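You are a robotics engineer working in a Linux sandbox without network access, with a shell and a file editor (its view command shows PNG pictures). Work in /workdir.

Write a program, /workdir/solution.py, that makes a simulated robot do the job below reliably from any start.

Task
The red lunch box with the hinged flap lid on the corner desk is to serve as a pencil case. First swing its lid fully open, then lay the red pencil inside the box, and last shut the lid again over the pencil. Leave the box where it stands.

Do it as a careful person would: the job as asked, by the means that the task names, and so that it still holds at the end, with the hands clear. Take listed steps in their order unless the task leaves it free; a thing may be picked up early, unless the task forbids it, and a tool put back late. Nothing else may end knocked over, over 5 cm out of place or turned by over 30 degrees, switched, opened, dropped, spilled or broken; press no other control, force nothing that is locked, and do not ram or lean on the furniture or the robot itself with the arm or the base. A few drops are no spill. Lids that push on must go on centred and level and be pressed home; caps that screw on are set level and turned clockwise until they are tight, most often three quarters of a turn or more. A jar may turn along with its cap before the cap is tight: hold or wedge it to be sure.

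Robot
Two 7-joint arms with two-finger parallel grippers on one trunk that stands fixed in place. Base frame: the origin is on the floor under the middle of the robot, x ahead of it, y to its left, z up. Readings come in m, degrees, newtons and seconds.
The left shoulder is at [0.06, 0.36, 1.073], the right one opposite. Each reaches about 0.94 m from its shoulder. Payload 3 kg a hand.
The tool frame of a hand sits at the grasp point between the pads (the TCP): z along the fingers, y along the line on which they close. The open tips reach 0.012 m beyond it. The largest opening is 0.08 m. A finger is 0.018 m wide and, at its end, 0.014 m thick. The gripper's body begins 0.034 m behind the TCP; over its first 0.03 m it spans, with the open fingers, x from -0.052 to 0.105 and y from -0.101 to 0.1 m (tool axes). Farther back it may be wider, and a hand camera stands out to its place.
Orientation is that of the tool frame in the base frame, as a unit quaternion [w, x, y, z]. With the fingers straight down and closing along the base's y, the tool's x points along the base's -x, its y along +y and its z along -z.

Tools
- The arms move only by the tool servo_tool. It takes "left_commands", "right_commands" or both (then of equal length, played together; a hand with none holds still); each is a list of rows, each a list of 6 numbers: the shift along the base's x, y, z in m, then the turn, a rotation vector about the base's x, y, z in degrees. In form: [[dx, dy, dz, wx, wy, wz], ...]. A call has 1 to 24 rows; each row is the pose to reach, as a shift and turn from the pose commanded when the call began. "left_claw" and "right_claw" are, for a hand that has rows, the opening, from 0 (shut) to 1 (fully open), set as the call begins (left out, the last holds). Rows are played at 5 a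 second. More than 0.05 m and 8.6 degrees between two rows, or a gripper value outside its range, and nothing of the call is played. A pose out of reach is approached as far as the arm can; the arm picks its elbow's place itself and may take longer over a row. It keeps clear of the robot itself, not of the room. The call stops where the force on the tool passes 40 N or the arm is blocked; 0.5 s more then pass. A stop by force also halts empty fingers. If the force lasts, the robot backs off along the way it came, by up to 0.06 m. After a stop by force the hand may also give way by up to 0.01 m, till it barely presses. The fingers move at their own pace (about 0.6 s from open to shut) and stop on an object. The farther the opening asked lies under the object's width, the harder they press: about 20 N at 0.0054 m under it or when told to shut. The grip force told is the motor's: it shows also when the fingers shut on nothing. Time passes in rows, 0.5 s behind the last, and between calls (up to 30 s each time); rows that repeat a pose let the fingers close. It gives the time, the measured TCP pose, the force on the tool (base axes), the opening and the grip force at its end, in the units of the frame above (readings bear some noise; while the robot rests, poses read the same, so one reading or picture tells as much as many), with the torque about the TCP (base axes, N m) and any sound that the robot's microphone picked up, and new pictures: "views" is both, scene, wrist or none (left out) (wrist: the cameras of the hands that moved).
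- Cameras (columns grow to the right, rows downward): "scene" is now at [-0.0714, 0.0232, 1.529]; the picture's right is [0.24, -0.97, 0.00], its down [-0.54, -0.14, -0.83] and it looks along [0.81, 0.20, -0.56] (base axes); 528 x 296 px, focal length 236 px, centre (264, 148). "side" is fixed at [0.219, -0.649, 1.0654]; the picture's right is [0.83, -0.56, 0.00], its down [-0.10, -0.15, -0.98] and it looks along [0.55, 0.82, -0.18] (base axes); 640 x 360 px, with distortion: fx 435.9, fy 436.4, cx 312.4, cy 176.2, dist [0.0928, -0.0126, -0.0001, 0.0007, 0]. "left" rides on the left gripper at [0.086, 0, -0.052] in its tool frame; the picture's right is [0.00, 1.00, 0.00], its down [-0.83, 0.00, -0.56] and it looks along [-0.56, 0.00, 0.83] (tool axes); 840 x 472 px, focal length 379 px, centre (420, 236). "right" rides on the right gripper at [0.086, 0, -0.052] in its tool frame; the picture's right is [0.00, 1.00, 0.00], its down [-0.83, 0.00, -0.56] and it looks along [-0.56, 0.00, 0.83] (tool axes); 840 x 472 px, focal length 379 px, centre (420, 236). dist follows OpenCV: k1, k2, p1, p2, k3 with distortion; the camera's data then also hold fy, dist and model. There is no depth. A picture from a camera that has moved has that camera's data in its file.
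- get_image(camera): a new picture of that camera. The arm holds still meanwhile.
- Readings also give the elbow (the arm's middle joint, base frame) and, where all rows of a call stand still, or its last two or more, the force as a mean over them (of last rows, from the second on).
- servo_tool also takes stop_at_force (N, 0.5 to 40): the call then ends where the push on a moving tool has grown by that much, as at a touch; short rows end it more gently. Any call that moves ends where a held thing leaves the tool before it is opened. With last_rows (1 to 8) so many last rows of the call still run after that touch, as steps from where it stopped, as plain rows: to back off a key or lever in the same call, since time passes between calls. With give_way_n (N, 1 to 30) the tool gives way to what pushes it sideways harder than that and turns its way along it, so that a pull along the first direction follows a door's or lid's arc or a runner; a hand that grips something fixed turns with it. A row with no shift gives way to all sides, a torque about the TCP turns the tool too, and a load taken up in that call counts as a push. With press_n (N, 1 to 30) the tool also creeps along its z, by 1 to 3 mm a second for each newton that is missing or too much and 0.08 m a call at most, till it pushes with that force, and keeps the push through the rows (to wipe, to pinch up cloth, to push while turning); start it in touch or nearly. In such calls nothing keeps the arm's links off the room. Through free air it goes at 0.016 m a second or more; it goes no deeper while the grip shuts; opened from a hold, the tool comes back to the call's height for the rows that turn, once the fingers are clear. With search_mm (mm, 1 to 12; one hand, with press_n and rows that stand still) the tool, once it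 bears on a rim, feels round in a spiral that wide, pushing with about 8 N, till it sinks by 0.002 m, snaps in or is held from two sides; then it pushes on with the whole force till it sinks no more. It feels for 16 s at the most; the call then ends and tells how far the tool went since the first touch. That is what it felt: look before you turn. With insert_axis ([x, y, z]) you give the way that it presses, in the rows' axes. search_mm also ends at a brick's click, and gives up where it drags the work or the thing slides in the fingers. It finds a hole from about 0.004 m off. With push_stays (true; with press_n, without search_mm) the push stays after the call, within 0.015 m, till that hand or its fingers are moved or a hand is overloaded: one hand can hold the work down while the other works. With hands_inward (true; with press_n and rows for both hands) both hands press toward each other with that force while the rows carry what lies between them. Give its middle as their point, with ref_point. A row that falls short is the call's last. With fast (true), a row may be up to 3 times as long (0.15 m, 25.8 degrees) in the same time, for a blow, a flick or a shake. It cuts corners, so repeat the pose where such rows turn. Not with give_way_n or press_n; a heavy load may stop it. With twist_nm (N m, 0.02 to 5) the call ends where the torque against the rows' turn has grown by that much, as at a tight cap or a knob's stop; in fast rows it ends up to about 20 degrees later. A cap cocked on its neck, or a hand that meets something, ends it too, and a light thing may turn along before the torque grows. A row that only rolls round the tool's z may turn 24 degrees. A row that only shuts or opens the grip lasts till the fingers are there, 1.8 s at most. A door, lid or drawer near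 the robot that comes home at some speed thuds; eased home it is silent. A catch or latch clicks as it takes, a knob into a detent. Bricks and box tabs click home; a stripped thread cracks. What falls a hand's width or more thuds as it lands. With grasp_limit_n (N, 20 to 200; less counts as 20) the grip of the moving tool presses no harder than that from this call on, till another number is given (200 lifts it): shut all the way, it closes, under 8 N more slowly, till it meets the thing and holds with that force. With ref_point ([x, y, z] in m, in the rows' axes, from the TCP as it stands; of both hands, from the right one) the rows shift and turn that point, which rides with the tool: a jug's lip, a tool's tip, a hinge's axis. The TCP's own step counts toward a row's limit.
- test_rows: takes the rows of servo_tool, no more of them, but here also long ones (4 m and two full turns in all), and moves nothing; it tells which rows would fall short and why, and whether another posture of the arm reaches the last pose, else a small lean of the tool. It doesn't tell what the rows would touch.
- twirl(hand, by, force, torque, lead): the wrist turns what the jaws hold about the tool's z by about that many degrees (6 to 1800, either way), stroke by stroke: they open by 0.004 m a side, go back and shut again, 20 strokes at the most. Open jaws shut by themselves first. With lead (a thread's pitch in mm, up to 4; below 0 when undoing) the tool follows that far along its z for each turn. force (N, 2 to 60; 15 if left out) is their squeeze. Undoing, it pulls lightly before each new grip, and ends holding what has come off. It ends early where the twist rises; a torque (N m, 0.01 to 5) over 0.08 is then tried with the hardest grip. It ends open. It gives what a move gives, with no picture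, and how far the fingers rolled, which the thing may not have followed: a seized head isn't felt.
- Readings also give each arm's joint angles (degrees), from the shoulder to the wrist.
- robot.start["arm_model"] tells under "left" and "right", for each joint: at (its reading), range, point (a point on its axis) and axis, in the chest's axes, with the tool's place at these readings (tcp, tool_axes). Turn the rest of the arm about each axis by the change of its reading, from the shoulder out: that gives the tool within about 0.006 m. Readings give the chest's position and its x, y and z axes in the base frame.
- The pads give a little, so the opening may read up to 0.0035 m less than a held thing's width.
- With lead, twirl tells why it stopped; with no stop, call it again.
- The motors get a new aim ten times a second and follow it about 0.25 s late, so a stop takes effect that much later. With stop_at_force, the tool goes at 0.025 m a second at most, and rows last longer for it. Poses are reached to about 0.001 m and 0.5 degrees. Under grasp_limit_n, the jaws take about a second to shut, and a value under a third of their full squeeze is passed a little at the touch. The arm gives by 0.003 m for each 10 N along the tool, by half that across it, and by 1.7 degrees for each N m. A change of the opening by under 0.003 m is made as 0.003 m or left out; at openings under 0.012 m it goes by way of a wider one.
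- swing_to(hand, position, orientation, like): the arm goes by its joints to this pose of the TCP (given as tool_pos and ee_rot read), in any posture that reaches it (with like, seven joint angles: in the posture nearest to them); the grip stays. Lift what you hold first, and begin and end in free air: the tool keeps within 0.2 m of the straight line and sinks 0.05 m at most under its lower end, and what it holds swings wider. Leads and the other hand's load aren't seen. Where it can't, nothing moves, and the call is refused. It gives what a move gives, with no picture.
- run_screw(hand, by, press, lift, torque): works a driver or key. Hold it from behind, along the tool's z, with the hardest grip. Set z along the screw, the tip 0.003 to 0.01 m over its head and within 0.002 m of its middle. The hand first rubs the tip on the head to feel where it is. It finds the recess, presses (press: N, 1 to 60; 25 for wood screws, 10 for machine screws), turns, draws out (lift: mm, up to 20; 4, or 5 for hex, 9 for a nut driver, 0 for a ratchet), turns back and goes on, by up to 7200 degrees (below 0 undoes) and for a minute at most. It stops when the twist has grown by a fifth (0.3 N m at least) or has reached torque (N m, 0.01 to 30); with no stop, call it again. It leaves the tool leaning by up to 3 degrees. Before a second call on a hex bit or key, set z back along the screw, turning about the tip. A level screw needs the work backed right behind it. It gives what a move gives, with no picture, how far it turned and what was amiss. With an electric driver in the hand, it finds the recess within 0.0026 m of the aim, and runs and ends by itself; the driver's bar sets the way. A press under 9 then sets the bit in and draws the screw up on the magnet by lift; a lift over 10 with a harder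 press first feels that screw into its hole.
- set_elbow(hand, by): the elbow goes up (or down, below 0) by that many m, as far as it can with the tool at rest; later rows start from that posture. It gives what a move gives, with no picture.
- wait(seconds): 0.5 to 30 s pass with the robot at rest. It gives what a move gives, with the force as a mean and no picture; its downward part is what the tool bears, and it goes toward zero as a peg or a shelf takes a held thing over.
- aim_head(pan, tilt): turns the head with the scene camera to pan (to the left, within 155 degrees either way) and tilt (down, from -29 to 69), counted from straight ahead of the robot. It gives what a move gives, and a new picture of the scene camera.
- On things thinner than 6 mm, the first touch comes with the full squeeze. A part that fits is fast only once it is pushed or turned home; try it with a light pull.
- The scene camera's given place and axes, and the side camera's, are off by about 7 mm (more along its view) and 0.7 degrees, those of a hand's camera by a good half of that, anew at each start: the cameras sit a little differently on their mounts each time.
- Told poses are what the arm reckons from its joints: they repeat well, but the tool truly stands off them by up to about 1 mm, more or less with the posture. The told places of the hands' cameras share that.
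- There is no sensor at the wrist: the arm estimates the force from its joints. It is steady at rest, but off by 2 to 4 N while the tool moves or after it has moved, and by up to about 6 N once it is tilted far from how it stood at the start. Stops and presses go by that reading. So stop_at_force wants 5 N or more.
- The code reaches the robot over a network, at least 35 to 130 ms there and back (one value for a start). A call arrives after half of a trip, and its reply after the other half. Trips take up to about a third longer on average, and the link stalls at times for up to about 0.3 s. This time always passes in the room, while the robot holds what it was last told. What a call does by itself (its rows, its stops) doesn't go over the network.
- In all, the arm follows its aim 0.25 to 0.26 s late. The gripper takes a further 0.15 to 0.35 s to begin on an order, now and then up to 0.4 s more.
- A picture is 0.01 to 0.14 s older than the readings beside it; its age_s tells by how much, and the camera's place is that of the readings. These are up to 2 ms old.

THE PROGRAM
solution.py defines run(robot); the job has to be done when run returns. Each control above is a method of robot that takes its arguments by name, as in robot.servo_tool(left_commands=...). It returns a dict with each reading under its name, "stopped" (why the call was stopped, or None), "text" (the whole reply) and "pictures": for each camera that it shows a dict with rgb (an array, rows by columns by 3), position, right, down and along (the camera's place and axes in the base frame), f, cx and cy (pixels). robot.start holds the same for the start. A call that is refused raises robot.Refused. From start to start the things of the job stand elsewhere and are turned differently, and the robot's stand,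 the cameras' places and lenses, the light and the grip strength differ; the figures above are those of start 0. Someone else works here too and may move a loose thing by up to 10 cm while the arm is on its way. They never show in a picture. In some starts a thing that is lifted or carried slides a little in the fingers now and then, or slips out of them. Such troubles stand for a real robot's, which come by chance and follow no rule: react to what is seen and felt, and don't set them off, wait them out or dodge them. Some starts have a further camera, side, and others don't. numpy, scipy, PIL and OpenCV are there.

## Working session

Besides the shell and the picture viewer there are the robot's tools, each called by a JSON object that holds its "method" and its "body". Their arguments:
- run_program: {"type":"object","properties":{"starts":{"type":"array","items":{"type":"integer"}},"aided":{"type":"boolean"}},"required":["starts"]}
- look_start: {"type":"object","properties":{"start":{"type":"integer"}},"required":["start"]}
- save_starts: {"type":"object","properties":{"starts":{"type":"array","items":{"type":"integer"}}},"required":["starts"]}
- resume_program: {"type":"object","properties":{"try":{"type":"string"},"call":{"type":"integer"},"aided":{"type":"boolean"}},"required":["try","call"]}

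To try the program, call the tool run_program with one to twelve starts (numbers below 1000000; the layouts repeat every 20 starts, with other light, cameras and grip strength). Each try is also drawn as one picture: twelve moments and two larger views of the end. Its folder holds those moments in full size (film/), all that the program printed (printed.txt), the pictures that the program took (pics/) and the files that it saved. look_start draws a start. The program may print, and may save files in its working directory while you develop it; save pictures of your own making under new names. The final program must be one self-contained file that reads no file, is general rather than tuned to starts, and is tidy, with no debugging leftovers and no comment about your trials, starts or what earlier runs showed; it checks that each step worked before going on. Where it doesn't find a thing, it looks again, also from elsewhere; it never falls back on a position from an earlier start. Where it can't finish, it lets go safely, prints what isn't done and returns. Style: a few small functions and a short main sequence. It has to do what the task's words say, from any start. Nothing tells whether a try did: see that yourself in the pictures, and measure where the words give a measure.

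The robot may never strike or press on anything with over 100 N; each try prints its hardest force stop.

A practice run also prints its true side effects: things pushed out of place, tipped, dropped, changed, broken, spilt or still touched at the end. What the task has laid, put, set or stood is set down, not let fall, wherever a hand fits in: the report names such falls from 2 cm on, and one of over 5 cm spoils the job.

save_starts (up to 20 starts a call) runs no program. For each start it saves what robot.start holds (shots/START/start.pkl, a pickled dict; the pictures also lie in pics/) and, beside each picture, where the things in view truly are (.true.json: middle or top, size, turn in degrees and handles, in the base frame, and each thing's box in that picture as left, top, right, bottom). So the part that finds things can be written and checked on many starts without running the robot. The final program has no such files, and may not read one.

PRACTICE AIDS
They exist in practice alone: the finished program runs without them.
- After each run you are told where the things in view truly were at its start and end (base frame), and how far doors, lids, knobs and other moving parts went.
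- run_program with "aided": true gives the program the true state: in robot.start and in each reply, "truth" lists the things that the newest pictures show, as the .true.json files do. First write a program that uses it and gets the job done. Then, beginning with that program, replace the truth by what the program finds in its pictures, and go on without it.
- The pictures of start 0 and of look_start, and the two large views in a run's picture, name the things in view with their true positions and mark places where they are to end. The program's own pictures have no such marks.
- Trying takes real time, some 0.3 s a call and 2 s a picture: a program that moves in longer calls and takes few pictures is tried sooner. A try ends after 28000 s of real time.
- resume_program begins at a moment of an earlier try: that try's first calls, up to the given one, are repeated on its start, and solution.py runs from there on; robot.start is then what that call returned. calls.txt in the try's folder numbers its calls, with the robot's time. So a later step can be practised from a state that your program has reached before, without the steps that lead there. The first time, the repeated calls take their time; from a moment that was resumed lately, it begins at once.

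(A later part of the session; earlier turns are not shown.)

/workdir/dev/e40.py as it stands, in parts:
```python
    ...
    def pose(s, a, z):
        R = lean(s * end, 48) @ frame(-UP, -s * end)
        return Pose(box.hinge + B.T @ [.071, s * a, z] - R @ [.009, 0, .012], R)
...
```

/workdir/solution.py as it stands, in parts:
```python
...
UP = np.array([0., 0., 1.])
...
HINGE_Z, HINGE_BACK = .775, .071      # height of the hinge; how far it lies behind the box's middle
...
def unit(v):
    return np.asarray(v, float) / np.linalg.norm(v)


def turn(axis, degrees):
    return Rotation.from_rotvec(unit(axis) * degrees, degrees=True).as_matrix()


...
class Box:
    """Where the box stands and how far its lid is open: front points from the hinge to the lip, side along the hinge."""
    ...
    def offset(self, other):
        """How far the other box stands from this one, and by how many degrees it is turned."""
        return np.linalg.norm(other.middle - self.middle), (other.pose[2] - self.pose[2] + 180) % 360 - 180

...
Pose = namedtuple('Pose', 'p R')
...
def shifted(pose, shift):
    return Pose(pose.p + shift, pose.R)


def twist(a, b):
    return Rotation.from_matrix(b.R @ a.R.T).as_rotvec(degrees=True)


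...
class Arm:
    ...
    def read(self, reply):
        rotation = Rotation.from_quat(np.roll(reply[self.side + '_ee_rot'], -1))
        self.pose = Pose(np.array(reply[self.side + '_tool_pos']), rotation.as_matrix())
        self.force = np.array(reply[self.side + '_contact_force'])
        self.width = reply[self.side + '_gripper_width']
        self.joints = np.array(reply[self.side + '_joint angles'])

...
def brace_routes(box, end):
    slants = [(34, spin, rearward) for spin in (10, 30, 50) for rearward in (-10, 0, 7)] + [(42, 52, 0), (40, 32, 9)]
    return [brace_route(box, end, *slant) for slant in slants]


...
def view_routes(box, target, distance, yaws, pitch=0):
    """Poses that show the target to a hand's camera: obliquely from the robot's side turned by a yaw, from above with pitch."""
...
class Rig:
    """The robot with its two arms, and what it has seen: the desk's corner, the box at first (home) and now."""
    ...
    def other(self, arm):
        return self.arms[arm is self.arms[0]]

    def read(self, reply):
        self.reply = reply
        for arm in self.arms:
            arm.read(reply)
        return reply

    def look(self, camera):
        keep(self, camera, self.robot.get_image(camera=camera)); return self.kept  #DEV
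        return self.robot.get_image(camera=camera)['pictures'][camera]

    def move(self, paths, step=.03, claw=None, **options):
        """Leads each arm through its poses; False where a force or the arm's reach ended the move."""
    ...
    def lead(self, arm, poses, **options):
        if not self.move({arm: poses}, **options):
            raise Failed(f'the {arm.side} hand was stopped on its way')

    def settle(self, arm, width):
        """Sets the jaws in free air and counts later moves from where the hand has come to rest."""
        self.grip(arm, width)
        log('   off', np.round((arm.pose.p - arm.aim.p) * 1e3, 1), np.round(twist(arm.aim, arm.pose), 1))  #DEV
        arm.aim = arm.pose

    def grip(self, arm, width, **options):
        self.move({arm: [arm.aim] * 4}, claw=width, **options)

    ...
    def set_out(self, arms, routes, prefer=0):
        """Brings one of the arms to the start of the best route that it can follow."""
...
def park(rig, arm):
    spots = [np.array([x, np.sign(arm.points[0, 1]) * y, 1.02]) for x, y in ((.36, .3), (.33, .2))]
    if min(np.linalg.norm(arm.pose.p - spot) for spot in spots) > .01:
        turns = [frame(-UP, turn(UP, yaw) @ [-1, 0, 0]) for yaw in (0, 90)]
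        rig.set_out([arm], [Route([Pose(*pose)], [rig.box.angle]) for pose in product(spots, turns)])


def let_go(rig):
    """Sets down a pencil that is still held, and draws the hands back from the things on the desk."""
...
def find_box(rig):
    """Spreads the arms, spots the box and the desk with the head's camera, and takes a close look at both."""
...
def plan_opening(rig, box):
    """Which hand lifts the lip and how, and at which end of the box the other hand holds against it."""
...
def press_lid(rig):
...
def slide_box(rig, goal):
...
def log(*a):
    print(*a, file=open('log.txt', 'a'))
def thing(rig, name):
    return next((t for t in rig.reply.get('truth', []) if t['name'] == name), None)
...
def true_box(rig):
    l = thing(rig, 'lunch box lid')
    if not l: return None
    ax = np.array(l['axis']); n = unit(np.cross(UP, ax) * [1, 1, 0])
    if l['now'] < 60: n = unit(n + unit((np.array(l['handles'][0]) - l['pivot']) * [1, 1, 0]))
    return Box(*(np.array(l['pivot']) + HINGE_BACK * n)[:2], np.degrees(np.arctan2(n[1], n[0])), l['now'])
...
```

```bash
cd /workdir; cat > dev/h1.py <<'EOF'

DEF = dict(x=.108, z=-.005, fwd=.3, ratio=.72, grip=32, top=36, seat=.1402, roll=11, verbose=0, pitch=None, rise=1)
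def frame_of(rig):
    l = thing(rig, 'lunch box lid')
    piv, ax, h = np.array(l['pivot']), np.array(l['axis']), np.array(l['handles'][0])
    return piv, ax, h, l['now']
def trial(rig, **kw):
    o = dict(DEF, **kw); box = rig.box
    score, end, hook = plan_opening(rig, box)
    route = hook.route._replace(poses=[shifted(p, (o['seat'] - .1402) * box.front) for p in hook.route.poses])
    lifter, hook = rig.set_out([hook.arm], [route], prefer=.05)
    rig.look(lifter.side)
    rig.lead(lifter, hook.poses[1:2], step=.02, claw=.08); rig.settle(lifter, .08)
    rig.lead(lifter, hook.poses[2:], step=.004)
    rig.grip(lifter, .05, grasp_limit_n=o['grip'])
    d = (o['x'] - .108) * box.front + (o['z'] + .005) * UP
    routes = [r._replace(poses=[shifted(p, d) for p in r.poses]) for r in brace_routes(box, end)]
    holder, brace = rig.set_out([rig.other(lifter)], routes)
    R = brace.poses[2].R
    corner = min(([x, y, .012] for x in (-.009, .009) for y in (-.014, .014)), key=lambda c: (end + .1 * UP) @ (R @ c))
    B = np.array([box.front, end, UP])
    rig.lead(holder, brace.poses[1:2], step=.02, claw=0); rig.settle(holder, 0)
    idle = {arm: arm.force for arm in rig.arms}; T0 = {a: np.array(rig.reply[a.side + '_wrist_torque']) for a in rig.arms}
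    log('TRIAL', kw, 'head', round(box.pose[2]), lifter.side, 'brace', np.round(B @ R[:, 2], 2), np.round(B @ R[:, 0], 2), corner, 'hook', np.round(B @ hook.poses[2].R[:, 2], 2), round(box.front @ hook.poses[2].R[:, 0]), 'idle', idle[holder], idle[lifter])
    rig.move({holder: brace.poses[2:]}, step=.004)
    seat, axis, most, lifted = lifter.aim, np.cross(UP, end), 0, 0
    best = 0
    for k, size in enumerate((9, 16, 23, 28, 31, 33, 34, 35, 35, 36, 36, 36, 36)):
        size = size * o['top'] / 36
        hold, pull = holder.force - idle[holder], lifter.force - idle[lifter]
        before, lifted, most = lifted, lifter.pose.p[2] - seat.p[2], max(most, -pull[2])
        piv, ax, h, now = frame_of(rig); ax = ax * np.sign(ax @ end)
        c = holder.pose.p + holder.pose.R @ corner
        fr = unit(h - piv - ax * ((h - piv) @ ax)); up = np.cross(fr, ax); up *= np.sign(up[2]); C = np.array([fr, ax, up])
        if o['verbose']:
            log('   H', np.round(B @ hold), 'L', np.round(B @ pull), 'T', np.round(B @ (rig.reply[lifter.side + '_wrist_torque'] - T0[lifter]), 1),
                'c', np.round(C @ (c - piv) * 1e3), 'l', np.round(C @ (lifter.pose.p - piv) * 1e3), 'piv', np.round(B @ (piv - box.hinge) * 1e3), 'ax', np.round(np.degrees(B @ ax)[[0, 2]], 1),
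                'hz', round((h[2] - HINGE_Z) * 1e3), 'w', round(lifter.width * 1e3, 1), 'up', round(lifted * 1e3), now)
        if lifter.width < .052 or lifted > .005 and (lifted - before > .0037 or -pull[2] < .3 * most):
            break
        best = max(best, hold[2])
        load = (hold - pull * [1, 1, 0]) * [.5, .5, 1]
        wanted = size * unit(end - o['fwd'] * box.front + o['ratio'] * min(k, 1) * UP)
        push = np.clip((wanted - load) * 5e-4, -.004, .004)
        rise = np.clip(min(.001 + .0004 * k + .001 * max(0, k - 5), .011) - lifted, -.002, .003)
        upright = turn(axis, -twist(seat, lifter.pose) @ axis) @ lifter.aim.R
        goals = {holder: [shifted(holder.aim, -push)], lifter: [Pose(lifter.aim.p + [*push[:2], rise], upright)]}
        if not rig.move(goals, step=.0012) and k:
            break
    now = frame_of(rig)[3]
    log('RESULT', kw, 'OK' if now > 1 else 'no', 'V', round(best), 'L', round(most), 'k', k)
    rest = Pose(np.r_[lifter.pose.p[:2], min(lifter.pose.p[2], hook.poses[2].p[2] + .006)], hook.poses[2].R)
    rig.move({holder: [shifted(holder.pose, .002 * end)], lifter: [rest]}, step=.003)
    rig.move({holder: [shifted(holder.aim, .025 * end), brace.poses[0]]})
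    rig.grip(lifter, .08)
    rig.move({lifter: [shifted(rest, .02 * box.front), hook.poses[0]]}, step=.02)
    park(rig, holder)
def refresh(rig):
    rig.read(rig.robot.wait(seconds=.5))
    if not true_box(rig):
        for a in rig.arms: park(rig, a)
        rig.read(rig.robot.aim_head(pan=-5, tilt=45))
    if not true_box(rig):
        rig.set_out([rig.arms[1]], view_routes(rig.box, rig.box.middle, .3, (0,))); rig.look('right')
    rig.box = true_box(rig)
def reset(rig, goal):
    refresh(rig)
    if rig.box.angle > 1:
        for a in rig.arms: park(rig, a)
        press_lid(rig); refresh(rig)
    for _ in range(2):
        dist, ang = rig.box.offset(goal)
        if dist > .018 or abs(ang) > 6:
            for a in rig.arms: park(rig, a)
            slide_box(rig, goal); refresh(rig)
    for a in rig.arms: park(rig, a)
def run(robot):
    rig = Rig(robot); find_box(rig)
    goal = Box(*GOAL) if GOAL else rig.box
    for kw in TESTS:
        try:
            reset(rig, goal); trial(rig, **kw)
        except Failed as e:
            log('RESULT', kw, 'failed', e); let_go(rig)
EOF
cat > dev/hb.sh <<'EOF'
#!/bin/bash
# usage: hb.sh harness 'python lines'
cd /workdir; cat src/[a-z]_*.py dev/$1.py > solution.py; echo "$2" >> solution.py; python3 -m py_compile solution.py
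EOF
chmod +x dev/hb.sh; dev/hb.sh h1 'GOAL=(.7306,-.1996,62.9); TESTS=[dict(verbose=1)]*4'
```

```text
(no output)
```

{"method": "run_program", "body": {"starts": [50010], "aided": true}}

```text
start 50010: the program ran to its end; ended at 283 s after 178 calls; force stops 4, the hardest at 40 N; side effects: none; picture: runs/102_start50010/film.png
truly, at the start (base frame, m): lunch box lid middle [0.765, -0.197, 0.797], turned to -0.0 degrees (shut 0.0, open 105.0); pencil middle [0.764, 0.098, 0.734], turned -139.0 degrees; circuit sketch middle [0.707, 0.114, 0.73], its own corners [[0.599, 0.132, 0.73], [0.681, 0.008, 0.73], [0.814, 0.096, 0.73], [0.733, 0.22, 0.73]], 100% lying open; memory card box middle [0.819, 0.281, 0.741], turned 20.0 degrees; mug cover middle [0.965, 0.129, 0.834], turned 0.0 degrees; coaster middle [0.819, 0.281, 0.732], turned 0.0 degrees
truly, at the end (base frame, m): lunch box lid middle [0.72, -0.201, 0.799], turned to -0.0 degrees (shut 0.0, open 105.0); pencil middle [0.764, 0.098, 0.734], turned -139.0 degrees; timing sketch middle [0.76, -0.108, 0.73], its own corners [[0.741, -0.261, 0.73], [0.89, -0.19, 0.73], [0.779, 0.045, 0.73], [0.63, -0.026, 0.731]], 100% lying open; lunch box middle [0.718, -0.204, 0.753], turned 151.0 degrees; pen middle [0.971, -0.25, 0.734], turned 0.0 degrees; circuit sketch middle [0.707, 0.114, 0.73], its own corners [[0.599, 0.132, 0.73], [0.681, 0.008, 0.73], [0.814, 0.096, 0.73], [0.733, 0.22, 0.73]], 100% lying open; mug cover middle [0.965, 0.129, 0.834], turned 0.0 degrees; mug middle [0.947, 0.132, 0.773], turned 170.0 degrees; test wire middle [0.934, 0.134, 0.731]; fleece wrap middle [0.869, -0.512, 0.79], its own corners [[1.167, -0.591, 0.765], [0.685, -0.237, 0.658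], [0.789, -0.497, 0.42], [1.068, -0.633, 0.594]], 17% lying open; memory card box middle [0.819, 0.281, 0.741], turned 20.0 degrees; coaster middle [0.819, 0.281, 0.732], turned 0.0 degrees
truly, parts that move: lunch box lid turns from 0 (shut) to 105 (open) degrees: -0 at the start, -0 to 3.5 on the way, -0 at the end; office chair seat turns from 0 (shut) to 360 (open) degrees: -0 at the start, -0 to -0 on the way, -0 at the end
```

```bash
cd /workdir; grep 'TRIAL\|RESULT\|^   H\|!!' runs/102_start50010/log.txt | sed 's/\. / /g; s/\.\]/]/g; s/  */ /g; s/\[ /[/g' | cut -c1-190
```

```text
TRIAL {'verbose': 1} head 61 right brace [-0 -0.67 -0.74] [-0.62 0.59 -0.53] [-0.009, -0.014, 0.012] hook [-0.14 -0.19 -0.97] 1 idle [2.6 1.4 0.3] [0.8 -0.5 0.2]
 H [-1 2 0] L [1 -1 1] T [0.1 0.1 -0 ] c [110 103 -12] l [151 -6 -8] piv [-3 1 0] ax [-0.1 0.6] hz 7 w 58.7 up 0 -0.0
 H [-4 12 3] L [4 -10 0] T [0.1 0.1 0 ] c [111 102 -11] l [151 -6 -7] piv [-4 1 1] ax [-0.1 0.6] hz 7 w 58.7 up 0 0.0
 H [-4 14 6] L [4 -12 -3] T [-0.5 0.1 -0 ] c [110 102 -12] l [151 -6 -7] piv [-4 1 0] ax [-0.1 0.6] hz 7 w 58.7 up 0 0.1
 H [-6 22 12] L [8 -20 -7] T [-0.9 -0.1 -0.1] c [112 100 -12] l [151 -7 -8] piv [-6 0 -1] ax [-0.6 0 ] hz 8 w 58.7 up 0 0.1
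 H [-6 24 14] L [7 -21 -9] T [-1.1 -0 -0.1] c [111 99 -12] l [151 -7 -8] piv [-6 0 -1] ax [-0.6 0 ] hz 8 w 58.7 up 1 0.2
 H [-7 22 14] L [7 -21 -7] T [-1.7 -0.3 -0.1] c [110 100 -19] l [150 -7 -8] piv [-4 -1 0] ax [-1.4 0 ] hz 14 w 59.1 up 6 3.1
RESULT {'verbose': 1} OK V 14 L 9 k 5
 !! stopped in row 4 (right hand): the force on the tool passed its limit at 40 N (the readings are from after the stop); the commanded pose is now the measured one []
TRIAL {'verbose': 1} head 61 right brace [-0 -0.67 -0.74] [-0.62 0.59 -0.53] [-0.009, -0.014, 0.012] hook [-0.14 -0.19 -0.97] 1 idle [2.4 -0.9 1.9] [2.1 0.7 2.1]
 H [1 5 -2] L [-1 -1 1] T [0 -0 0.1] c [109 102 -14] l [150 -7 -8] piv [-1 0 2] ax [-0.6 1.7] hz 8 w 57.8 up 0 -0.0
 H [-4 10 2] L [4 -8 0] T [-0 -0.2 -0.1] c [110 101 -16] l [150 -7 -9] piv [-3 1 2] ax [-0.6 1.7] hz 9 w 57.4 up 1 0.0
 H [-3 16 6] L [4 -12 -2] T [-0.7 -0.2 0 ] c [110 101 -15] l [150 -7 -8] piv [-4 0 1] ax [-0.6 1.1] hz 8 w 57.4 up 1 0.1
 H [-6 20 11] L [7 -18 -7] T [-1.6 -0.3 0.1] c [110 99 -16] l [150 -8 -8] piv [-5 1 1] ax [-0.6 1.1] hz 8 w 57.4 up 0 0.1
 H [-5 25 16] L [8 -22 -11] T [-2 -0.3 0.1] c [111 99 -16] l [150 -7 -8] piv [-6 0 0] ax [-0.6 0.6] hz 9 w 58.1 up 1 0.3
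 H [-5 26 15] L [8 -23 -16] T [-2 -0.4 0 ] c [111 99 -16] l [150 -7 -8] piv [-6 0 0] ax [-0.6 0.6] hz 9 w 58.7 up 2 0.5
 H [-6 27 16] L [8 -24 -18] T [-2.1 -0.7 0 ] c [111 99 -17] l [150 -6 -7] piv [-6 1 -1] ax [-0.1 0 ] hz 9 w 59.4 up 3 0.6
 H [1 18 5] L [1 -15 -9] T [-0.6 -0.3 0.6] c [118 90 -34] l [150 -6 -8] piv [-8 2 4] ax [-1.4 3.4] hz 14 w 59.1 up 6 0.0
 H [-5 27 8] L [6 -24 -10] T [0.1 -0.2 0.8] c [118 90 -33] l [149 -6 -8] piv [-10 1 2] ax [-1.4 1.1] hz 13 w 59.1 up 6 0.0
 H [-8 33 13] L [9 -28 -13] T [-0 -0.4 0.7] c [119 88 -33] l [150 -7 -8] piv [-11 2 2] ax [-1.9 0.6] hz 14 w 59.1 up 6 -0.0
 H [-9 32 21] L [9 -26 -16] T [-0.3 -0.6 0.8] c [118 89 -33] l [149 -7 -8] piv [-11 2 2] ax [-1.9 0 ] hz 14 w 59.1 up 7 -0.0
 H [-8 30 20] L [8 -24 -19] T [-0.7 -0.7 0.8] c [119 89 -33] l [149 -7 -8] piv [-11 2 3] ax [-1.9 0 ] hz 15 w 59.1 up 8 -0.0
 H [-8 32 23] L [10 -27 -23] T [-1.1 -0.7 0.7] c [118 90 -34] l [150 -5 -8] piv [-12 1 3] ax [-1.4 0 ] hz 17 w 59.1 up 10 -0.0
RESULT {'verbose': 1} no V 23 L 23 k 12
TRIAL {'verbose': 1} head 57 right brace [-0 -0.67 -0.74] [-0.62 0.59 -0.53] [-0.009, -0.014, 0.012] hook [-0.14 -0.19 -0.97] 1 idle [0.9 0.4 0.4] [0.4 -0.5 0.7]
 H [-1 1 1] L [-0 -0 0] T [0 -0 0] c [110 102 -11] l [149 -7 -6] piv [-1 0 0] ax [-0.7 0.6] hz 6 w 59.4 up 0 -0.0
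 H [-4 11 1] L [3 -10 -0] T [-0 -0.1 -0.1] c [111 100 -11] l [150 -7 -7] piv [-3 1 0] ax [-0.7 0.6] hz 7 w 59.4 up 0 0.0
 H [-4 15 6] L [4 -14 -4] T [-0.6 -0.1 -0.1] c [111 100 -11] l [150 -7 -7] piv [-4 0 0] ax [-0.7 0 ] hz 6 w 59.1 up 0 0.0
 H [-7 18 12] L [7 -17 -7] T [-1.2 -0.1 -0.2] c [111 99 -11] l [150 -6 -7] piv [-5 0 -1] ax [-0.4 0 ] hz 7 w 59.1 up 0 0.1
 H [-7 23 17] L [9 -23 -12] T [-1.4 -0 -0.2] c [110 99 -12] l [150 -6 -7] piv [-5 0 -1] ax [0.1 0 ] hz 7 w 59.4 up 1 0.2
 H [-6 26 19] L [8 -26 -15] T [-1.6 -0.2 -0.1] c [110 99 -12] l [150 -5 -7] piv [-6 -0 -1] ax [0.1 0 ] hz 8 w 60.1 up 2 0.5
 H [-7 25 18] L [9 -26 -16] T [-1.4 -0.3 -0.1] c [110 100 -14] l [150 -5 -8] piv [-6 -0 0] ax [0.1 -0.6] hz 10 w 60.1 up 3 1.3
 H [-7 26 18] L [10 -27 -17] T [-1.4 -0.3 -0.2] c [110 100 -14] l [150 -4 -7] piv [-6 -0 0] ax [0.1 -0.6] hz 10 w 60.1 up 4 1.4
 H [-6 28 20] L [8 -29 -18] T [-1.6 -0.5 -0.3] c [110 99 -15] l [150 -5 -7] piv [-6 -0 1] ax [0.1 -1.1] hz 11 w 60.1 up 5 1.5
 H [-7 26 19] L [10 -27 -20] T [-1.9 -0.6 -0.4] c [110 99 -16] l [150 -5 -8] piv [-6 -0 1] ax [0.1 -1.1] hz 13 w 60.1 up 6 1.7
 H [-7 28 23] L [10 -30 -24] T [-2.2 -0.9 -0.2] c [111 99 -16] l [150 -5 -8] piv [-7 0 1] ax [0.1 -1.1] hz 14 w 60.1 up 7 1.8
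 !! stopped in row 2 (right hand): the force on the tool passed its limit at 40 N (the readings are from after the stop); the commanded pose is now the measured one []
RESULT {'verbose': 1} OK V 23 L 24 k 10
 !! stopped in row 3 (right hand): the force on the tool passed its limit at 40 N (the readings are from after the stop); the commanded pose is now the measured one []
TRIAL {'verbose': 1} head 62 right brace [0 -0.67 -0.74] [-0.62 0.59 -0.53] [-0.009, -0.014, 0.012] hook [-0.14 -0.19 -0.97] 1 idle [1.9 0.1 1.1] [1.8 1 1.3]
 H [1 4 -0] L [-1 -1 -1] T [-0.1 0 0.1] c [112 102 -13] l [150 -7 -8] piv [-2 -0 1] ax [-0.9 1.1] hz 8 w 58.4 up 0 -0.0
 H [-4 11 2] L [3 -9 -1] T [-0.2 -0.1 -0.1] c [112 101 -13] l [150 -7 -8] piv [-4 0 1] ax [-0.9 1.1] hz 8 w 58.1 up 1 0.0
 H [-4 17 6] L [4 -14 -4] T [-0.8 -0.1 -0.1] c [111 101 -13] l [149 -7 -8] piv [-4 0 1] ax [-0.9 1.1] hz 8 w 58.1 up 1 0.1
 H [-7 21 11] L [7 -18 -7] T [-1.5 -0 -0.1] c [112 100 -13] l [150 -7 -8] piv [-5 1 0] ax [-0.9 0.6] hz 8 w 58.1 up 1 0.1
 H [-5 24 14] L [5 -20 -9] T [-1.9 -0.4 0 ] c [112 100 -14] l [150 -7 -8] piv [-4 -0 0] ax [-0.9 0.6] hz 8 w 58.1 up 0 0.3
 H [-0 13 2] L [0 -11 -5] T [-0.6 -0.2 0.4] c [119 88 -33] l [150 -8 -8] piv [-7 3 7] ax [-1.9 4.6] hz 13 w 57.4 up 5 0.0
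 H [-4 23 4] L [3 -20 -4] T [-0.2 -0.2 0.7] c [119 88 -33] l [150 -9 -8] piv [-9 3 4] ax [-2.2 2.9] hz 12 w 57.4 up 4 -0.0
 !! stopped in row 5 (left hand): the force on the tool passed its limit at 40 N (the readings are from after the stop); the commanded pose is now the measured one []
RESULT {'verbose': 1} no V 14 L 9 k 6
```

```bash
cd /workdir; ls; ls dev; wc -l src/*; cat src/g_catch.py
```

```text
__pycache__
dev
pics
runs
shots
solution.py
src
start0
L.sh
S.sh
__pycache__
build.sh
c1.py
cam.py
cs.py
devbuild.py
diag.py
e1.py
e10.py
e11.py
e12.py
e13.py
e14.py
e15.py
e16.py
e17.py
e18.py
e19.py
e2.py
e20.py
e21.py
e22.py
e23.py
e24.py
e25.py
e26.py
e27.py
e28.py
e29.py
e3.py
e30.py
e31.py
e32.py
e33.py
e34.py
e35.py
e36.py
e37.py
e38.py
e39.py
e4.py
e40.py
e41.py
e42.py
e43.py
e44.py
e45.py
e46.py
e47.py
e48.py
e5.py
e50.py
e51.py
e52.py
e53.py
e6.py
e7.py
e8.py
e9.py
fit1.py
fit2.py
fit3.py
h1.py
hb.sh
kin.py
last.sh
lib0.py
load.py
logs.sh
m.jpg
mk.sh
model.py
mon.png
mont.py
off.py
old
p0.py
p1.py
p2.py
p3.py
p4.py
p5.py
p6.py
release.sh
release_2.py
release_3.py
res1.py
res2.py
scenes.png
shape.pkl
sides.jpg
summ.py
t.py
t1.py
t10.py
t11.py
t12.py
t13.py
t2.py
t3.py
t4.py
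t5.py
t6.py
t7.py
t8.py
t9.py
tab.py
tab2.py
v1.py
v2.py
   88 src/a_geo.py
  127 src/b_arm.py
  179 src/c_routes.py
  157 src/d_see.py
  128 src/e_move.py
   74 src/f_look.py
   64 src/g_catch.py
  194 src/h_job.py
   32 src/z_dev.py
 1043 total


# ---------------------------------------------------------------- the catch

def plan_opening(rig, box):
    """Which hand lifts the lip and how, and at which end of the box the other hand holds against it."""
    choices = []
    for arm, end, pitch, flip in product(rig.arms, (box.side, -box.side), (2, 8), (1, -1)):
        if end[0] < .6 and end[1] * np.sign(arm.points[0, 1]) < .75:
            hook = rig.plan([arm], [hook_route(box, end, pitch, flip)], box, prefer=.05)
            if hook.room > -.03:
                brace = rig.plan([rig.other(arm)], brace_routes(box, end), box, hook.postures[-1])
                choices.append((min(hook.room + .005, brace.room, .012) - .0006 * pitch + .001 * flip, end, hook))
    log('  opening', sorted((round(c[0] * 1e3), c[2].arm.side[0]) for c in choices)[::-1][:3])  #DEV
    return max(choices, key=lambda choice: choice[0], default=(-1, None, None))


def strain_catch(rig, box, end, lifter, holder, idle):
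    """Clamps the box between the hands, ever harder, and lifts the lip till its pull is gone."""
    seat, axis, most, lifted = lifter.aim, np.cross(UP, end), 0, 0
    out = []  #DEV
    for k, size in enumerate((9, 16, 23, 28, 31, 33, 34, 35, 35, 36, 36, 36, 36)):
        hold, pull = holder.force - idle[holder], lifter.force - idle[lifter]
        before, lifted, most = lifted, lifter.pose.p[2] - seat.p[2], max(most, -pull[2])
        out.append(f'{hold @ end:.0f},{hold[2]:.0f}/{-pull[2]:.0f}/{lifted * 1e3:.0f}/{state(rig)[0][0]}')  #DEV
        if lifter.width < .052 or lifted > .005 and (lifted - before > .0037 or -pull[2] < .3 * most):
            break
        load = (hold - pull * [1, 1, 0]) * [.5, .5, 1]
        wanted = size * unit(end - .3 * box.front + .72 * min(k, 1) * UP)
        push = np.clip((wanted - load) * 5e-4, -.004, .004)
        rise = np.clip(min(.001 + .0004 * k + .001 * max(0, k - 5), .011) - lifted, -.002, .003)
        upright = turn(axis, -twist(seat, lifter.pose) @ axis) @ lifter.aim.R
        goals = {holder: [shifted(holder.aim, -push)], lifter: [Pose(lifter.aim.p + [*push[:2], rise], upright)]}
        if not rig.move(goals, step=.0012) and k:
            break
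    log('   ', *out, lifter.width, state(rig))  #DEV


def free_catch(rig):
    box = rig.box
    score, end, hook = plan_opening(rig, box)
    if score < -.025:
        raise Failed('the lip is out of reach')
    lifter, hook = rig.set_out([hook.arm], [hook.route], prefer=.05)
    check_box(rig, lifter)
    rig.lead(lifter, hook.poses[1:2], step=.02, claw=.08)
    rig.settle(lifter, .08)
    rig.lead(lifter, hook.poses[2:], step=.004)
    rig.grip(lifter, .05, grasp_limit_n=32)
    if lifter.width < .054:
        raise Failed('the lip is not between the fingers')
    holder, brace = rig.set_out([rig.other(lifter)], brace_routes(box, end))
    log('   seat', np.round((lifter.pose.p - hook.poses[2].p) * 1e3, 1), np.round(twist(hook.poses[2], lifter.pose), 1), lifter.width, state(rig))  #DEV
    rig.lead(holder, brace.poses[1:2], step=.02, claw=0)
    rig.settle(holder, 0)
    idle = {arm: arm.force for arm in rig.arms}
    rig.move({holder: brace.poses[2:]}, step=.004)
    strain_catch(rig, box, end, lifter, holder, idle)
    rest = Pose(np.r_[lifter.pose.p[:2], min(lifter.pose.p[2], hook.poses[2].p[2] + .006)], hook.poses[2].R)
    rig.move({holder: [shifted(holder.pose, .002 * end)], lifter: [rest]}, step=.003)
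    rig.move({holder: [shifted(holder.aim, .025 * end), brace.poses[0]]})
    rig.grip(lifter, .08)
    rig.move({lifter: [shifted(rest, .02 * box.front), hook.poses[0]]}, step=.02)
    park(rig, holder)
```

```bash
cd /workdir; cat src/c_routes.py; cat dev/h1.py; cat dev/hb.sh
```

```text
# ---------------------------------------------------------------- routes of the hands

def hook_route(box, end, pitch, flip, roll=11):
    """Jaws round the lip, rolled toward the given end so that the pad on that side comes just under it."""
    R = lean(box.front, pitch) @ lean(end, roll) @ frame(-UP, flip * box.front)
    p = box.hinge + .1402 * box.front + .031 * np.sin(np.radians(roll)) * UP - .0033 * end - R @ [-.009 * flip, 0, -.005]
    poses = [Pose(p + .02 * box.front + .08 * UP, R), Pose(p + .015 * box.front, R), Pose(p, R)]
    return Route(poses, (0, 0, 0), abs(pitch - 3) * 6e-4, snug=.02)


def brace_route(box, end, outward, spin, rearward):
    """A corner of the shut fingers' tip comes against the end of the box, just under the rim of its base."""
    camera = end * np.sin(np.radians(spin)) - box.front * np.cos(np.radians(spin))
    R = lean(-box.front, rearward) @ lean(end, outward) @ frame(-UP, camera)
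    corner = min((R @ [x, y, .012] for x in (-.009, .009) for y in (-.014, .014)), key=(end + .1 * UP).dot)
    p = box.hinge + .108 * box.front + .104 * end - .005 * UP - corner
    poses = [Pose(p + .07 * end + .06 * UP, R), Pose(p + .02 * end, R), Pose(p, R)]
    return Route(poses, (0, 0, 0), abs(rearward) * 2e-4)


def brace_routes(box, end):
    slants = [(34, spin, rearward) for spin in (10, 30, 50) for rearward in (-10, 0, 7)] + [(42, 52, 0), (40, 32, 9)]
    return [brace_route(box, end, *slant) for slant in slants]


def fork_pose(box, angle, bearing, dip, aside, depth, overlap, inside, flip):
    """Jaws astride the lid's front edge, and the opening that leaves a little play.

    The hand is turned off the lid's middle line by bearing, off its plane by dip, and shifted along the edge by aside.
    The tips reach at least depth under the lip and overlap over the top; the lower one stands at most inside in the hollow.
    """
    radial, side, normal = box.lid_axes(angle).T
    bearing, (cos, sin) = np.radians(bearing), turn(UP, dip)[:2, 0]
    away = radial * np.cos(bearing) + side * np.sin(bearing)
    along, across, sideways = -cos * away - sin * normal, cos * normal - sin * away, np.cross(normal, away)
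    lip, rim, top = (back / np.cos(bearing) * away + up * normal for back, up in ((0, .002), (-.0065, 0), (-.013, .03)))
    tips = max(lip @ along + depth, top @ along + overlap)
    lower = min(lip @ across, rim @ across, (inside + tips * sin) / cos) - .001
    upper = max(top @ across, (LID_THICK + tips * sin) / cos) + .007
    p = box.hinge + .1465 * radial + aside * side + (tips - .012) * along + (lower + upper) / 2 * across
    return Pose(p - .009 * np.sign(bearing) * sideways, frame(along, flip * sideways)), upper - lower


def fork_route(box, swing, shutting, low, high, dip, flip):
    """Carries the lid between the open jaws; low and high are the bearings when it is ajar and when it is open.

    The box is light, so the fingers slide along the lid only where that does not drag it. A lid that sinks onto the
    lower finger has to land on the pad, for its rim would hook behind it.
    """
    bearings = np.interp(swing, (14, 82), (low, high))
    dips = np.interp(swing, (0, 26, 38, LID_OPEN), (38, 22, 21, dip))
    asides = np.interp(swing, (60, 94), (0, high * .0017))
    depths = np.interp(swing, (3, 26), (.0105, .016)) if shutting else np.interp(swing, (26, 48, 71), (.0105, .018, .022))
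    overlaps = np.interp(swing, (75, 100), (.007 if shutting else .014, .014))
    stages = zip(swing, bearings, dips, asides, depths, overlaps)
    poses, widths = zip(*(fork_pose(box, *stage, .016 if shutting else .028, flip) for stage in stages))
    cost = abs(low) * 4e-4 + abs(high) * 3e-4 + max(-dip, 0) * 4e-4
    ends = [[-size * poses[i].R[:, 2] for size in (.025, .07)] for i in (0, -1)]
    if swing[0] == LID_AJAR and not shutting:
        ends[0] = [.02 * box.front, .02 * box.front + .07 * UP]
    return lid_route(swing, poses, widths, ends, cost)


def pinch_route(box, swing, pitch, flip):
    """Carries the lid by the two ends of its lip, the hand turning with it."""
    outward = np.array([1., 0, 0])
    R = lean(outward, pitch) @ frame(-UP, flip * outward)
    corner = np.array([.141, 0, -.004 + .006 * np.sin(np.radians(pitch))])
    p = corner - R @ [-.009 * flip, 0, .012]
    poses = [Pose(box.hinge + axes @ p, axes @ R) for axes in map(box.lid_axes, swing)]
    ends = [.008 * box.front, .008 * box.front + .07 * UP], [.025 * UP, .07 * UP]
    return lid_route(swing, poses, [.05] * len(swing), ends, abs(pitch - 5) * 1e-4 - .015)


def lid_route(swing, poses, widths, ends, cost):
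    """A swing of the lid; ends holds the shifts that take the hand clear of it at the low and at the high end."""
    before, after = ([shifted(poses[i], shift) for shift in ends[i]] for i in (0, -1))
    return Route([*before[::-1], *poses, *after], np.pad(swing, 2, 'edge'), cost, widths=widths)


def lid_routes(box, shutting):
    now = LID_AJAR if box.angle < 10 else LID_OPEN if box.angle > 100 else box.angle
    swing = np.linspace(*((LID_AJAR, now) if shutting else (now, LID_OPEN)), 10)
    forks = product((-12, 0, 12), (-35, -18, 0, 18, 35), (-30 if shutting else -48, -22 if shutting else -32, -12, 5), (1, -1))
    routes = [fork_route(box, swing, shutting, *shape) for shape in forks]
    routes += [pinch_route(box, swing, *shape) for shape in product((0, 5, 15, 30, 45), (1, -1))]
    order = slice(None, None, -1 if shutting else 1)
    return [route._replace(poses=route.poses[order], angles=route.angles[order], widths=route.widths[order]) for route in routes]


def tip_down(point, R):
    """The pose in which the lowest edge of the fingers' tips lies at a point."""
    return Pose(point - R @ [.009 * np.clip(-20 * R[2, 0], -1, 1), 0, .012], R)


def press_routes(box):
    """The shut fingers come down on the lid behind its lip."""
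    spot = box.hinge + .112 * box.front + LID_THICK * UP
    routes = []
    for yaw, slant in product((90, 180, 270), (12, 20, 30)):
        R = lean(-unit(spot * [1, 1, 0]), slant) @ frame(-UP, turn(UP, yaw) @ unit(spot * [1, 1, 0]))
        poses = [tip_down(spot + height * UP, R) for height in (.07, .014, -.003)]
        routes.append(Route(poses, (LID_AJAR, LID_AJAR, 0), slant * 4e-4))
    return routes


def pencil_pose(middle, way, tilt, roll=0):
    """The grip on a pencil that points along way; the hand leans along it by tilt."""
    return tip_down(middle - .0025 * UP, turn(way, roll) @ lean(way, tilt) @ frame(-UP, way))


def carry_route(box, pencil, goal, tilt, askew, roll, cost):
    """Takes the pencil to a goal, over the open lid only where that is in the way. Jaws set askew turn it as they shut."""
    off_middle = 8e-4 * tilt * (not askew)
    first = pencil_pose(pencil.middle + off_middle * pencil.way, turn(UP, askew) @ pencil.way, tilt)
    last = pencil_pose(goal.middle + off_middle * goal.way, goal.way, tilt, roll)
    above = shifted(first, -.08 * first.R[:, 2])
    line = np.linspace(above.p, last.p, 9) * [1, 1, 0] + .88 * UP
    height = .82 if box.distance(line, LID_OPEN).min() > .095 else .96
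    over = [Pose(np.r_[pose.p[:2], height], pose.R) for pose in (above, last)]
    poses = [above, first, between(first, above, .5), above, between(above, over[0], .5)]
    poses += [between(*over, share) for share in np.linspace(0, 1, 7)] + [between(over[1], last, .5), last]
    cost += (abs(tilt) + abs(roll)) * 2e-4 + abs(askew) * 2e-4 + np.linalg.norm(twist(first, last)) * 2e-5
    return Route(poses, [LID_OPEN] * len(poses), cost, widths=[.07 if askew else .045])


def carry_routes(box, pencil, goals, rolls):
    """goals: the pencil's middle and direction there, and what speaks against that place."""
    grips = [(tilt, 0) for tilt in (-32, -16, 0, 16)] + list(product((-14, 0, 14), (-50, 50)))
    return [carry_route(box, Pencil(pencil.middle, flip * pencil.way), Pencil(middle, sign * way), *grip, roll, cost)
            for (middle, way, cost), flip, sign, grip, roll in product(goals, (1, -1), (1, -1), grips, rolls)]


def places_in_box(box):
    floor = box.middle + .009 * UP
    return [(floor + ahead * box.front + aside * box.side, turn(UP, skew) @ box.side, abs(skew) * 1e-4 + abs(aside) * .2)
            for ahead, aside, skew in ((.028, 0, 0), (.028, .012, 0), (.028, -.012, 0), (.012, 0, 30), (.012, 0, -30))]


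def places_on_desk(box, corner):
    """Near the desk's front edge and clear of the lid, from where either hand can take the pencil on."""
    spots = np.array([[corner[0] + .09, box.middle[1] + apart, DESK + .0045] for apart in np.arange(.2, .36, .01)])
    spot = spots[np.argmax(box.distance(spots + .14 * UP, LID_OPEN) > .14)]
    return [(spot, np.array(way), .04) for way in ([1., 0, 0], [0, 1., 0])]


def view_routes(box, target, distance, yaws, pitch=0):
    """Poses that show the target to a hand's camera: obliquely from the robot's side turned by a yaw, from above with pitch."""
    toward, routes = unit(target * [1, 1, 0]), []
    for yaw, slant in product(yaws, (0, 12, 24)):
        camera = turn(UP, yaw) @ -toward
        R = lean(-toward, slant) @ lean(-camera, pitch) @ frame(-UP, camera)
        p = target - R @ (CAMERA + distance * unit([-.66, 0, .75]))
        routes.append(Route([Pose(p, R)], [box.angle], slant * (3e-4 + pitch * 3e-5) + yaws.index(yaw) * .005))
    return routes


def slide_routes(box, goal):
    """The tips of the spread fingers rest on the lid, or on the floor of the open box, and take the box along."""
    back, height, width = (0, .0725, .08) if box.angle < 10 else (.02, .002, .03)
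    spots = [place.middle - back * place.front + height * UP for place in (box, goal)]
    toward, routes = unit(box.middle * [1, 1, 0]), []
    for flip, yaw, slant in product((1, -1), (0, -30, 30), (15, 30)):
        R = turn(UP, yaw) @ lean(-toward, slant) @ frame(-UP, flip * toward)
        first, last = tip_down(spots[0], R), tip_down(spots[1], turn(UP, box.offset(goal)[1]) @ R)
        poses = [shifted(first, height * UP) for height in (.09, .014, 0)]
        poses += [shifted(last, height * UP) for height in (0, .014, .09)]
        routes.append(Route(poses, [box.angle] * 6, slant * 4e-4 + abs(yaw) * 1e-4, widths=[width]))
    return routes


def stands(home, box, shoulder):
    """The box in its own place, then ever farther from it: drawn toward the shoulder, shifted to the left, turned if shut."""
    toward = unit((shoulder - home.middle)[:2])
    changes = (0, 0, 0), (0, .025, 0), (.035, 0, 0), (.02, 0, 20), (.02, 0, -20), (.045, 0, 29), (.045, 0, -29)
    return [Box(*(home.pose[:2] + drawn * toward + [0, left]),
                home.pose[2] + turned if box.angle < 10 else box.pose[2], box.angle) for drawn, left, turned in changes]

DEF = dict(x=.108, z=-.005, fwd=.3, ratio=.72, grip=32, top=36, seat=.1402, roll=11, verbose=0, pitch=None, rise=1)
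def frame_of(rig):
    l = thing(rig, 'lunch box lid')
    piv, ax, h = np.array(l['pivot']), np.array(l['axis']), np.array(l['handles'][0])
    return piv, ax, h, l['now']
def trial(rig, **kw):
    o = dict(DEF, **kw); box = rig.box
    score, end, hook = plan_opening(rig, box)
    route = hook.route._replace(poses=[shifted(p, (o['seat'] - .1402) * box.front) for p in hook.route.poses])
    lifter, hook = rig.set_out([hook.arm], [route], prefer=.05)
    rig.look(lifter.side)
    rig.lead(lifter, hook.poses[1:2], step=.02, claw=.08); rig.settle(lifter, .08)
    rig.lead(lifter, hook.poses[2:], step=.004)
    rig.grip(lifter, .05, grasp_limit_n=o['grip'])
    d = (o['x'] - .108) * box.front + (o['z'] + .005) * UP
    routes = [r._replace(poses=[shifted(p, d) for p in r.poses]) for r in brace_routes(box, end)]
    holder, brace = rig.set_out([rig.other(lifter)], routes)
    R = brace.poses[2].R
    corner = min(([x, y, .012] for x in (-.009, .009) for y in (-.014, .014)), key=lambda c: (end + .1 * UP) @ (R @ c))
    B = np.array([box.front, end, UP])
    rig.lead(holder, brace.poses[1:2], step=.02, claw=0); rig.settle(holder, 0)
    idle = {arm: arm.force for arm in rig.arms}; T0 = {a: np.array(rig.reply[a.side + '_wrist_torque']) for a in rig.arms}
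    log('TRIAL', kw, 'head', round(box.pose[2]), lifter.side, 'brace', np.round(B @ R[:, 2], 2), np.round(B @ R[:, 0], 2), corner, 'hook', np.round(B @ hook.poses[2].R[:, 2], 2), round(box.front @ hook.poses[2].R[:, 0]), 'idle', idle[holder], idle[lifter])
    rig.move({holder: brace.poses[2:]}, step=.004)
    seat, axis, most, lifted = lifter.aim, np.cross(UP, end), 0, 0
    best = 0
    for k, size in enumerate((9, 16, 23, 28, 31, 33, 34, 35, 35, 36, 36, 36, 36)):
        size = size * o['top'] / 36
        hold, pull = holder.force - idle[holder], lifter.force - idle[lifter]
        before, lifted, most = lifted, lifter.pose.p[2] - seat.p[2], max(most, -pull[2])
        piv, ax, h, now = frame_of(rig); ax = ax * np.sign(ax @ end)
        c = holder.pose.p + holder.pose.R @ corner
        fr = unit(h - piv - ax * ((h - piv) @ ax)); up = np.cross(fr, ax); up *= np.sign(up[2]); C = np.array([fr, ax, up])
        if o['verbose']:
            log('   H', np.round(B @ hold), 'L', np.round(B @ pull), 'T', np.round(B @ (rig.reply[lifter.side + '_wrist_torque'] - T0[lifter]), 1),
                'c', np.round(C @ (c - piv) * 1e3), 'l', np.round(C @ (lifter.pose.p - piv) * 1e3), 'piv', np.round(B @ (piv - box.hinge) * 1e3), 'ax', np.round(np.degrees(B @ ax)[[0, 2]], 1),
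                'hz', round((h[2] - HINGE_Z) * 1e3), 'w', round(lifter.width * 1e3, 1), 'up', round(lifted * 1e3), now)
        if lifter.width < .052 or lifted > .005 and (lifted - before > .0037 or -pull[2] < .3 * most):
            break
        best = max(best, hold[2])
        load = (hold - pull * [1, 1, 0]) * [.5, .5, 1]
        wanted = size * unit(end - o['fwd'] * box.front + o['ratio'] * min(k, 1) * UP)
        push = np.clip((wanted - load) * 5e-4, -.004, .004)
        rise = np.clip(min(.001 + .0004 * k + .001 * max(0, k - 5), .011) - lifted, -.002, .003)
        upright = turn(axis, -twist(seat, lifter.pose) @ axis) @ lifter.aim.R
        goals = {holder: [shifted(holder.aim, -push)], lifter: [Pose(lifter.aim.p + [*push[:2], rise], upright)]}
        if not rig.move(goals, step=.0012) and k:
            break
    now = frame_of(rig)[3]
    log('RESULT', kw, 'OK' if now > 1 else 'no', 'V', round(best), 'L', round(most), 'k', k)
    rest = Pose(np.r_[lifter.pose.p[:2], min(lifter.pose.p[2], hook.poses[2].p[2] + .006)], hook.poses[2].R)
    rig.move({holder: [shifted(holder.pose, .002 * end)], lifter: [rest]}, step=.003)
    rig.move({holder: [shifted(holder.aim, .025 * end), brace.poses[0]]})
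    rig.grip(lifter, .08)
    rig.move({lifter: [shifted(rest, .02 * box.front), hook.poses[0]]}, step=.02)
    park(rig, holder)
def refresh(rig):
    rig.read(rig.robot.wait(seconds=.5))
    if not true_box(rig):
        for a in rig.arms: park(rig, a)
        rig.read(rig.robot.aim_head(pan=-5, tilt=45))
    if not true_box(rig):
        rig.set_out([rig.arms[1]], view_routes(rig.box, rig.box.middle, .3, (0,))); rig.look('right')
    rig.box = true_box(rig)
def reset(rig, goal):
    refresh(rig)
    if rig.box.angle > 1:
        for a in rig.arms: park(rig, a)
        press_lid(rig); refresh(rig)
    for _ in range(2):
        dist, ang = rig.box.offset(goal)
        if dist > .018 or abs(ang) > 6:
            for a in rig.arms: park(rig, a)
            slide_box(rig, goal); refresh(rig)
    for a in rig.arms: park(rig, a)
def run(robot):
    rig = Rig(robot); find_box(rig)
    goal = Box(*GOAL) if GOAL else rig.box
    for kw in TESTS:
        try:
            reset(rig, goal); trial(rig, **kw)
        except Failed as e:
            log('RESULT', kw, 'failed', e); let_go(rig)
#!/bin/bash
# usage: hb.sh harness 'python lines'
cd /workdir; cat src/[a-z]_*.py dev/$1.py > solution.py; echo "$2" >> solution.py; python3 -m py_compile solution.py
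```

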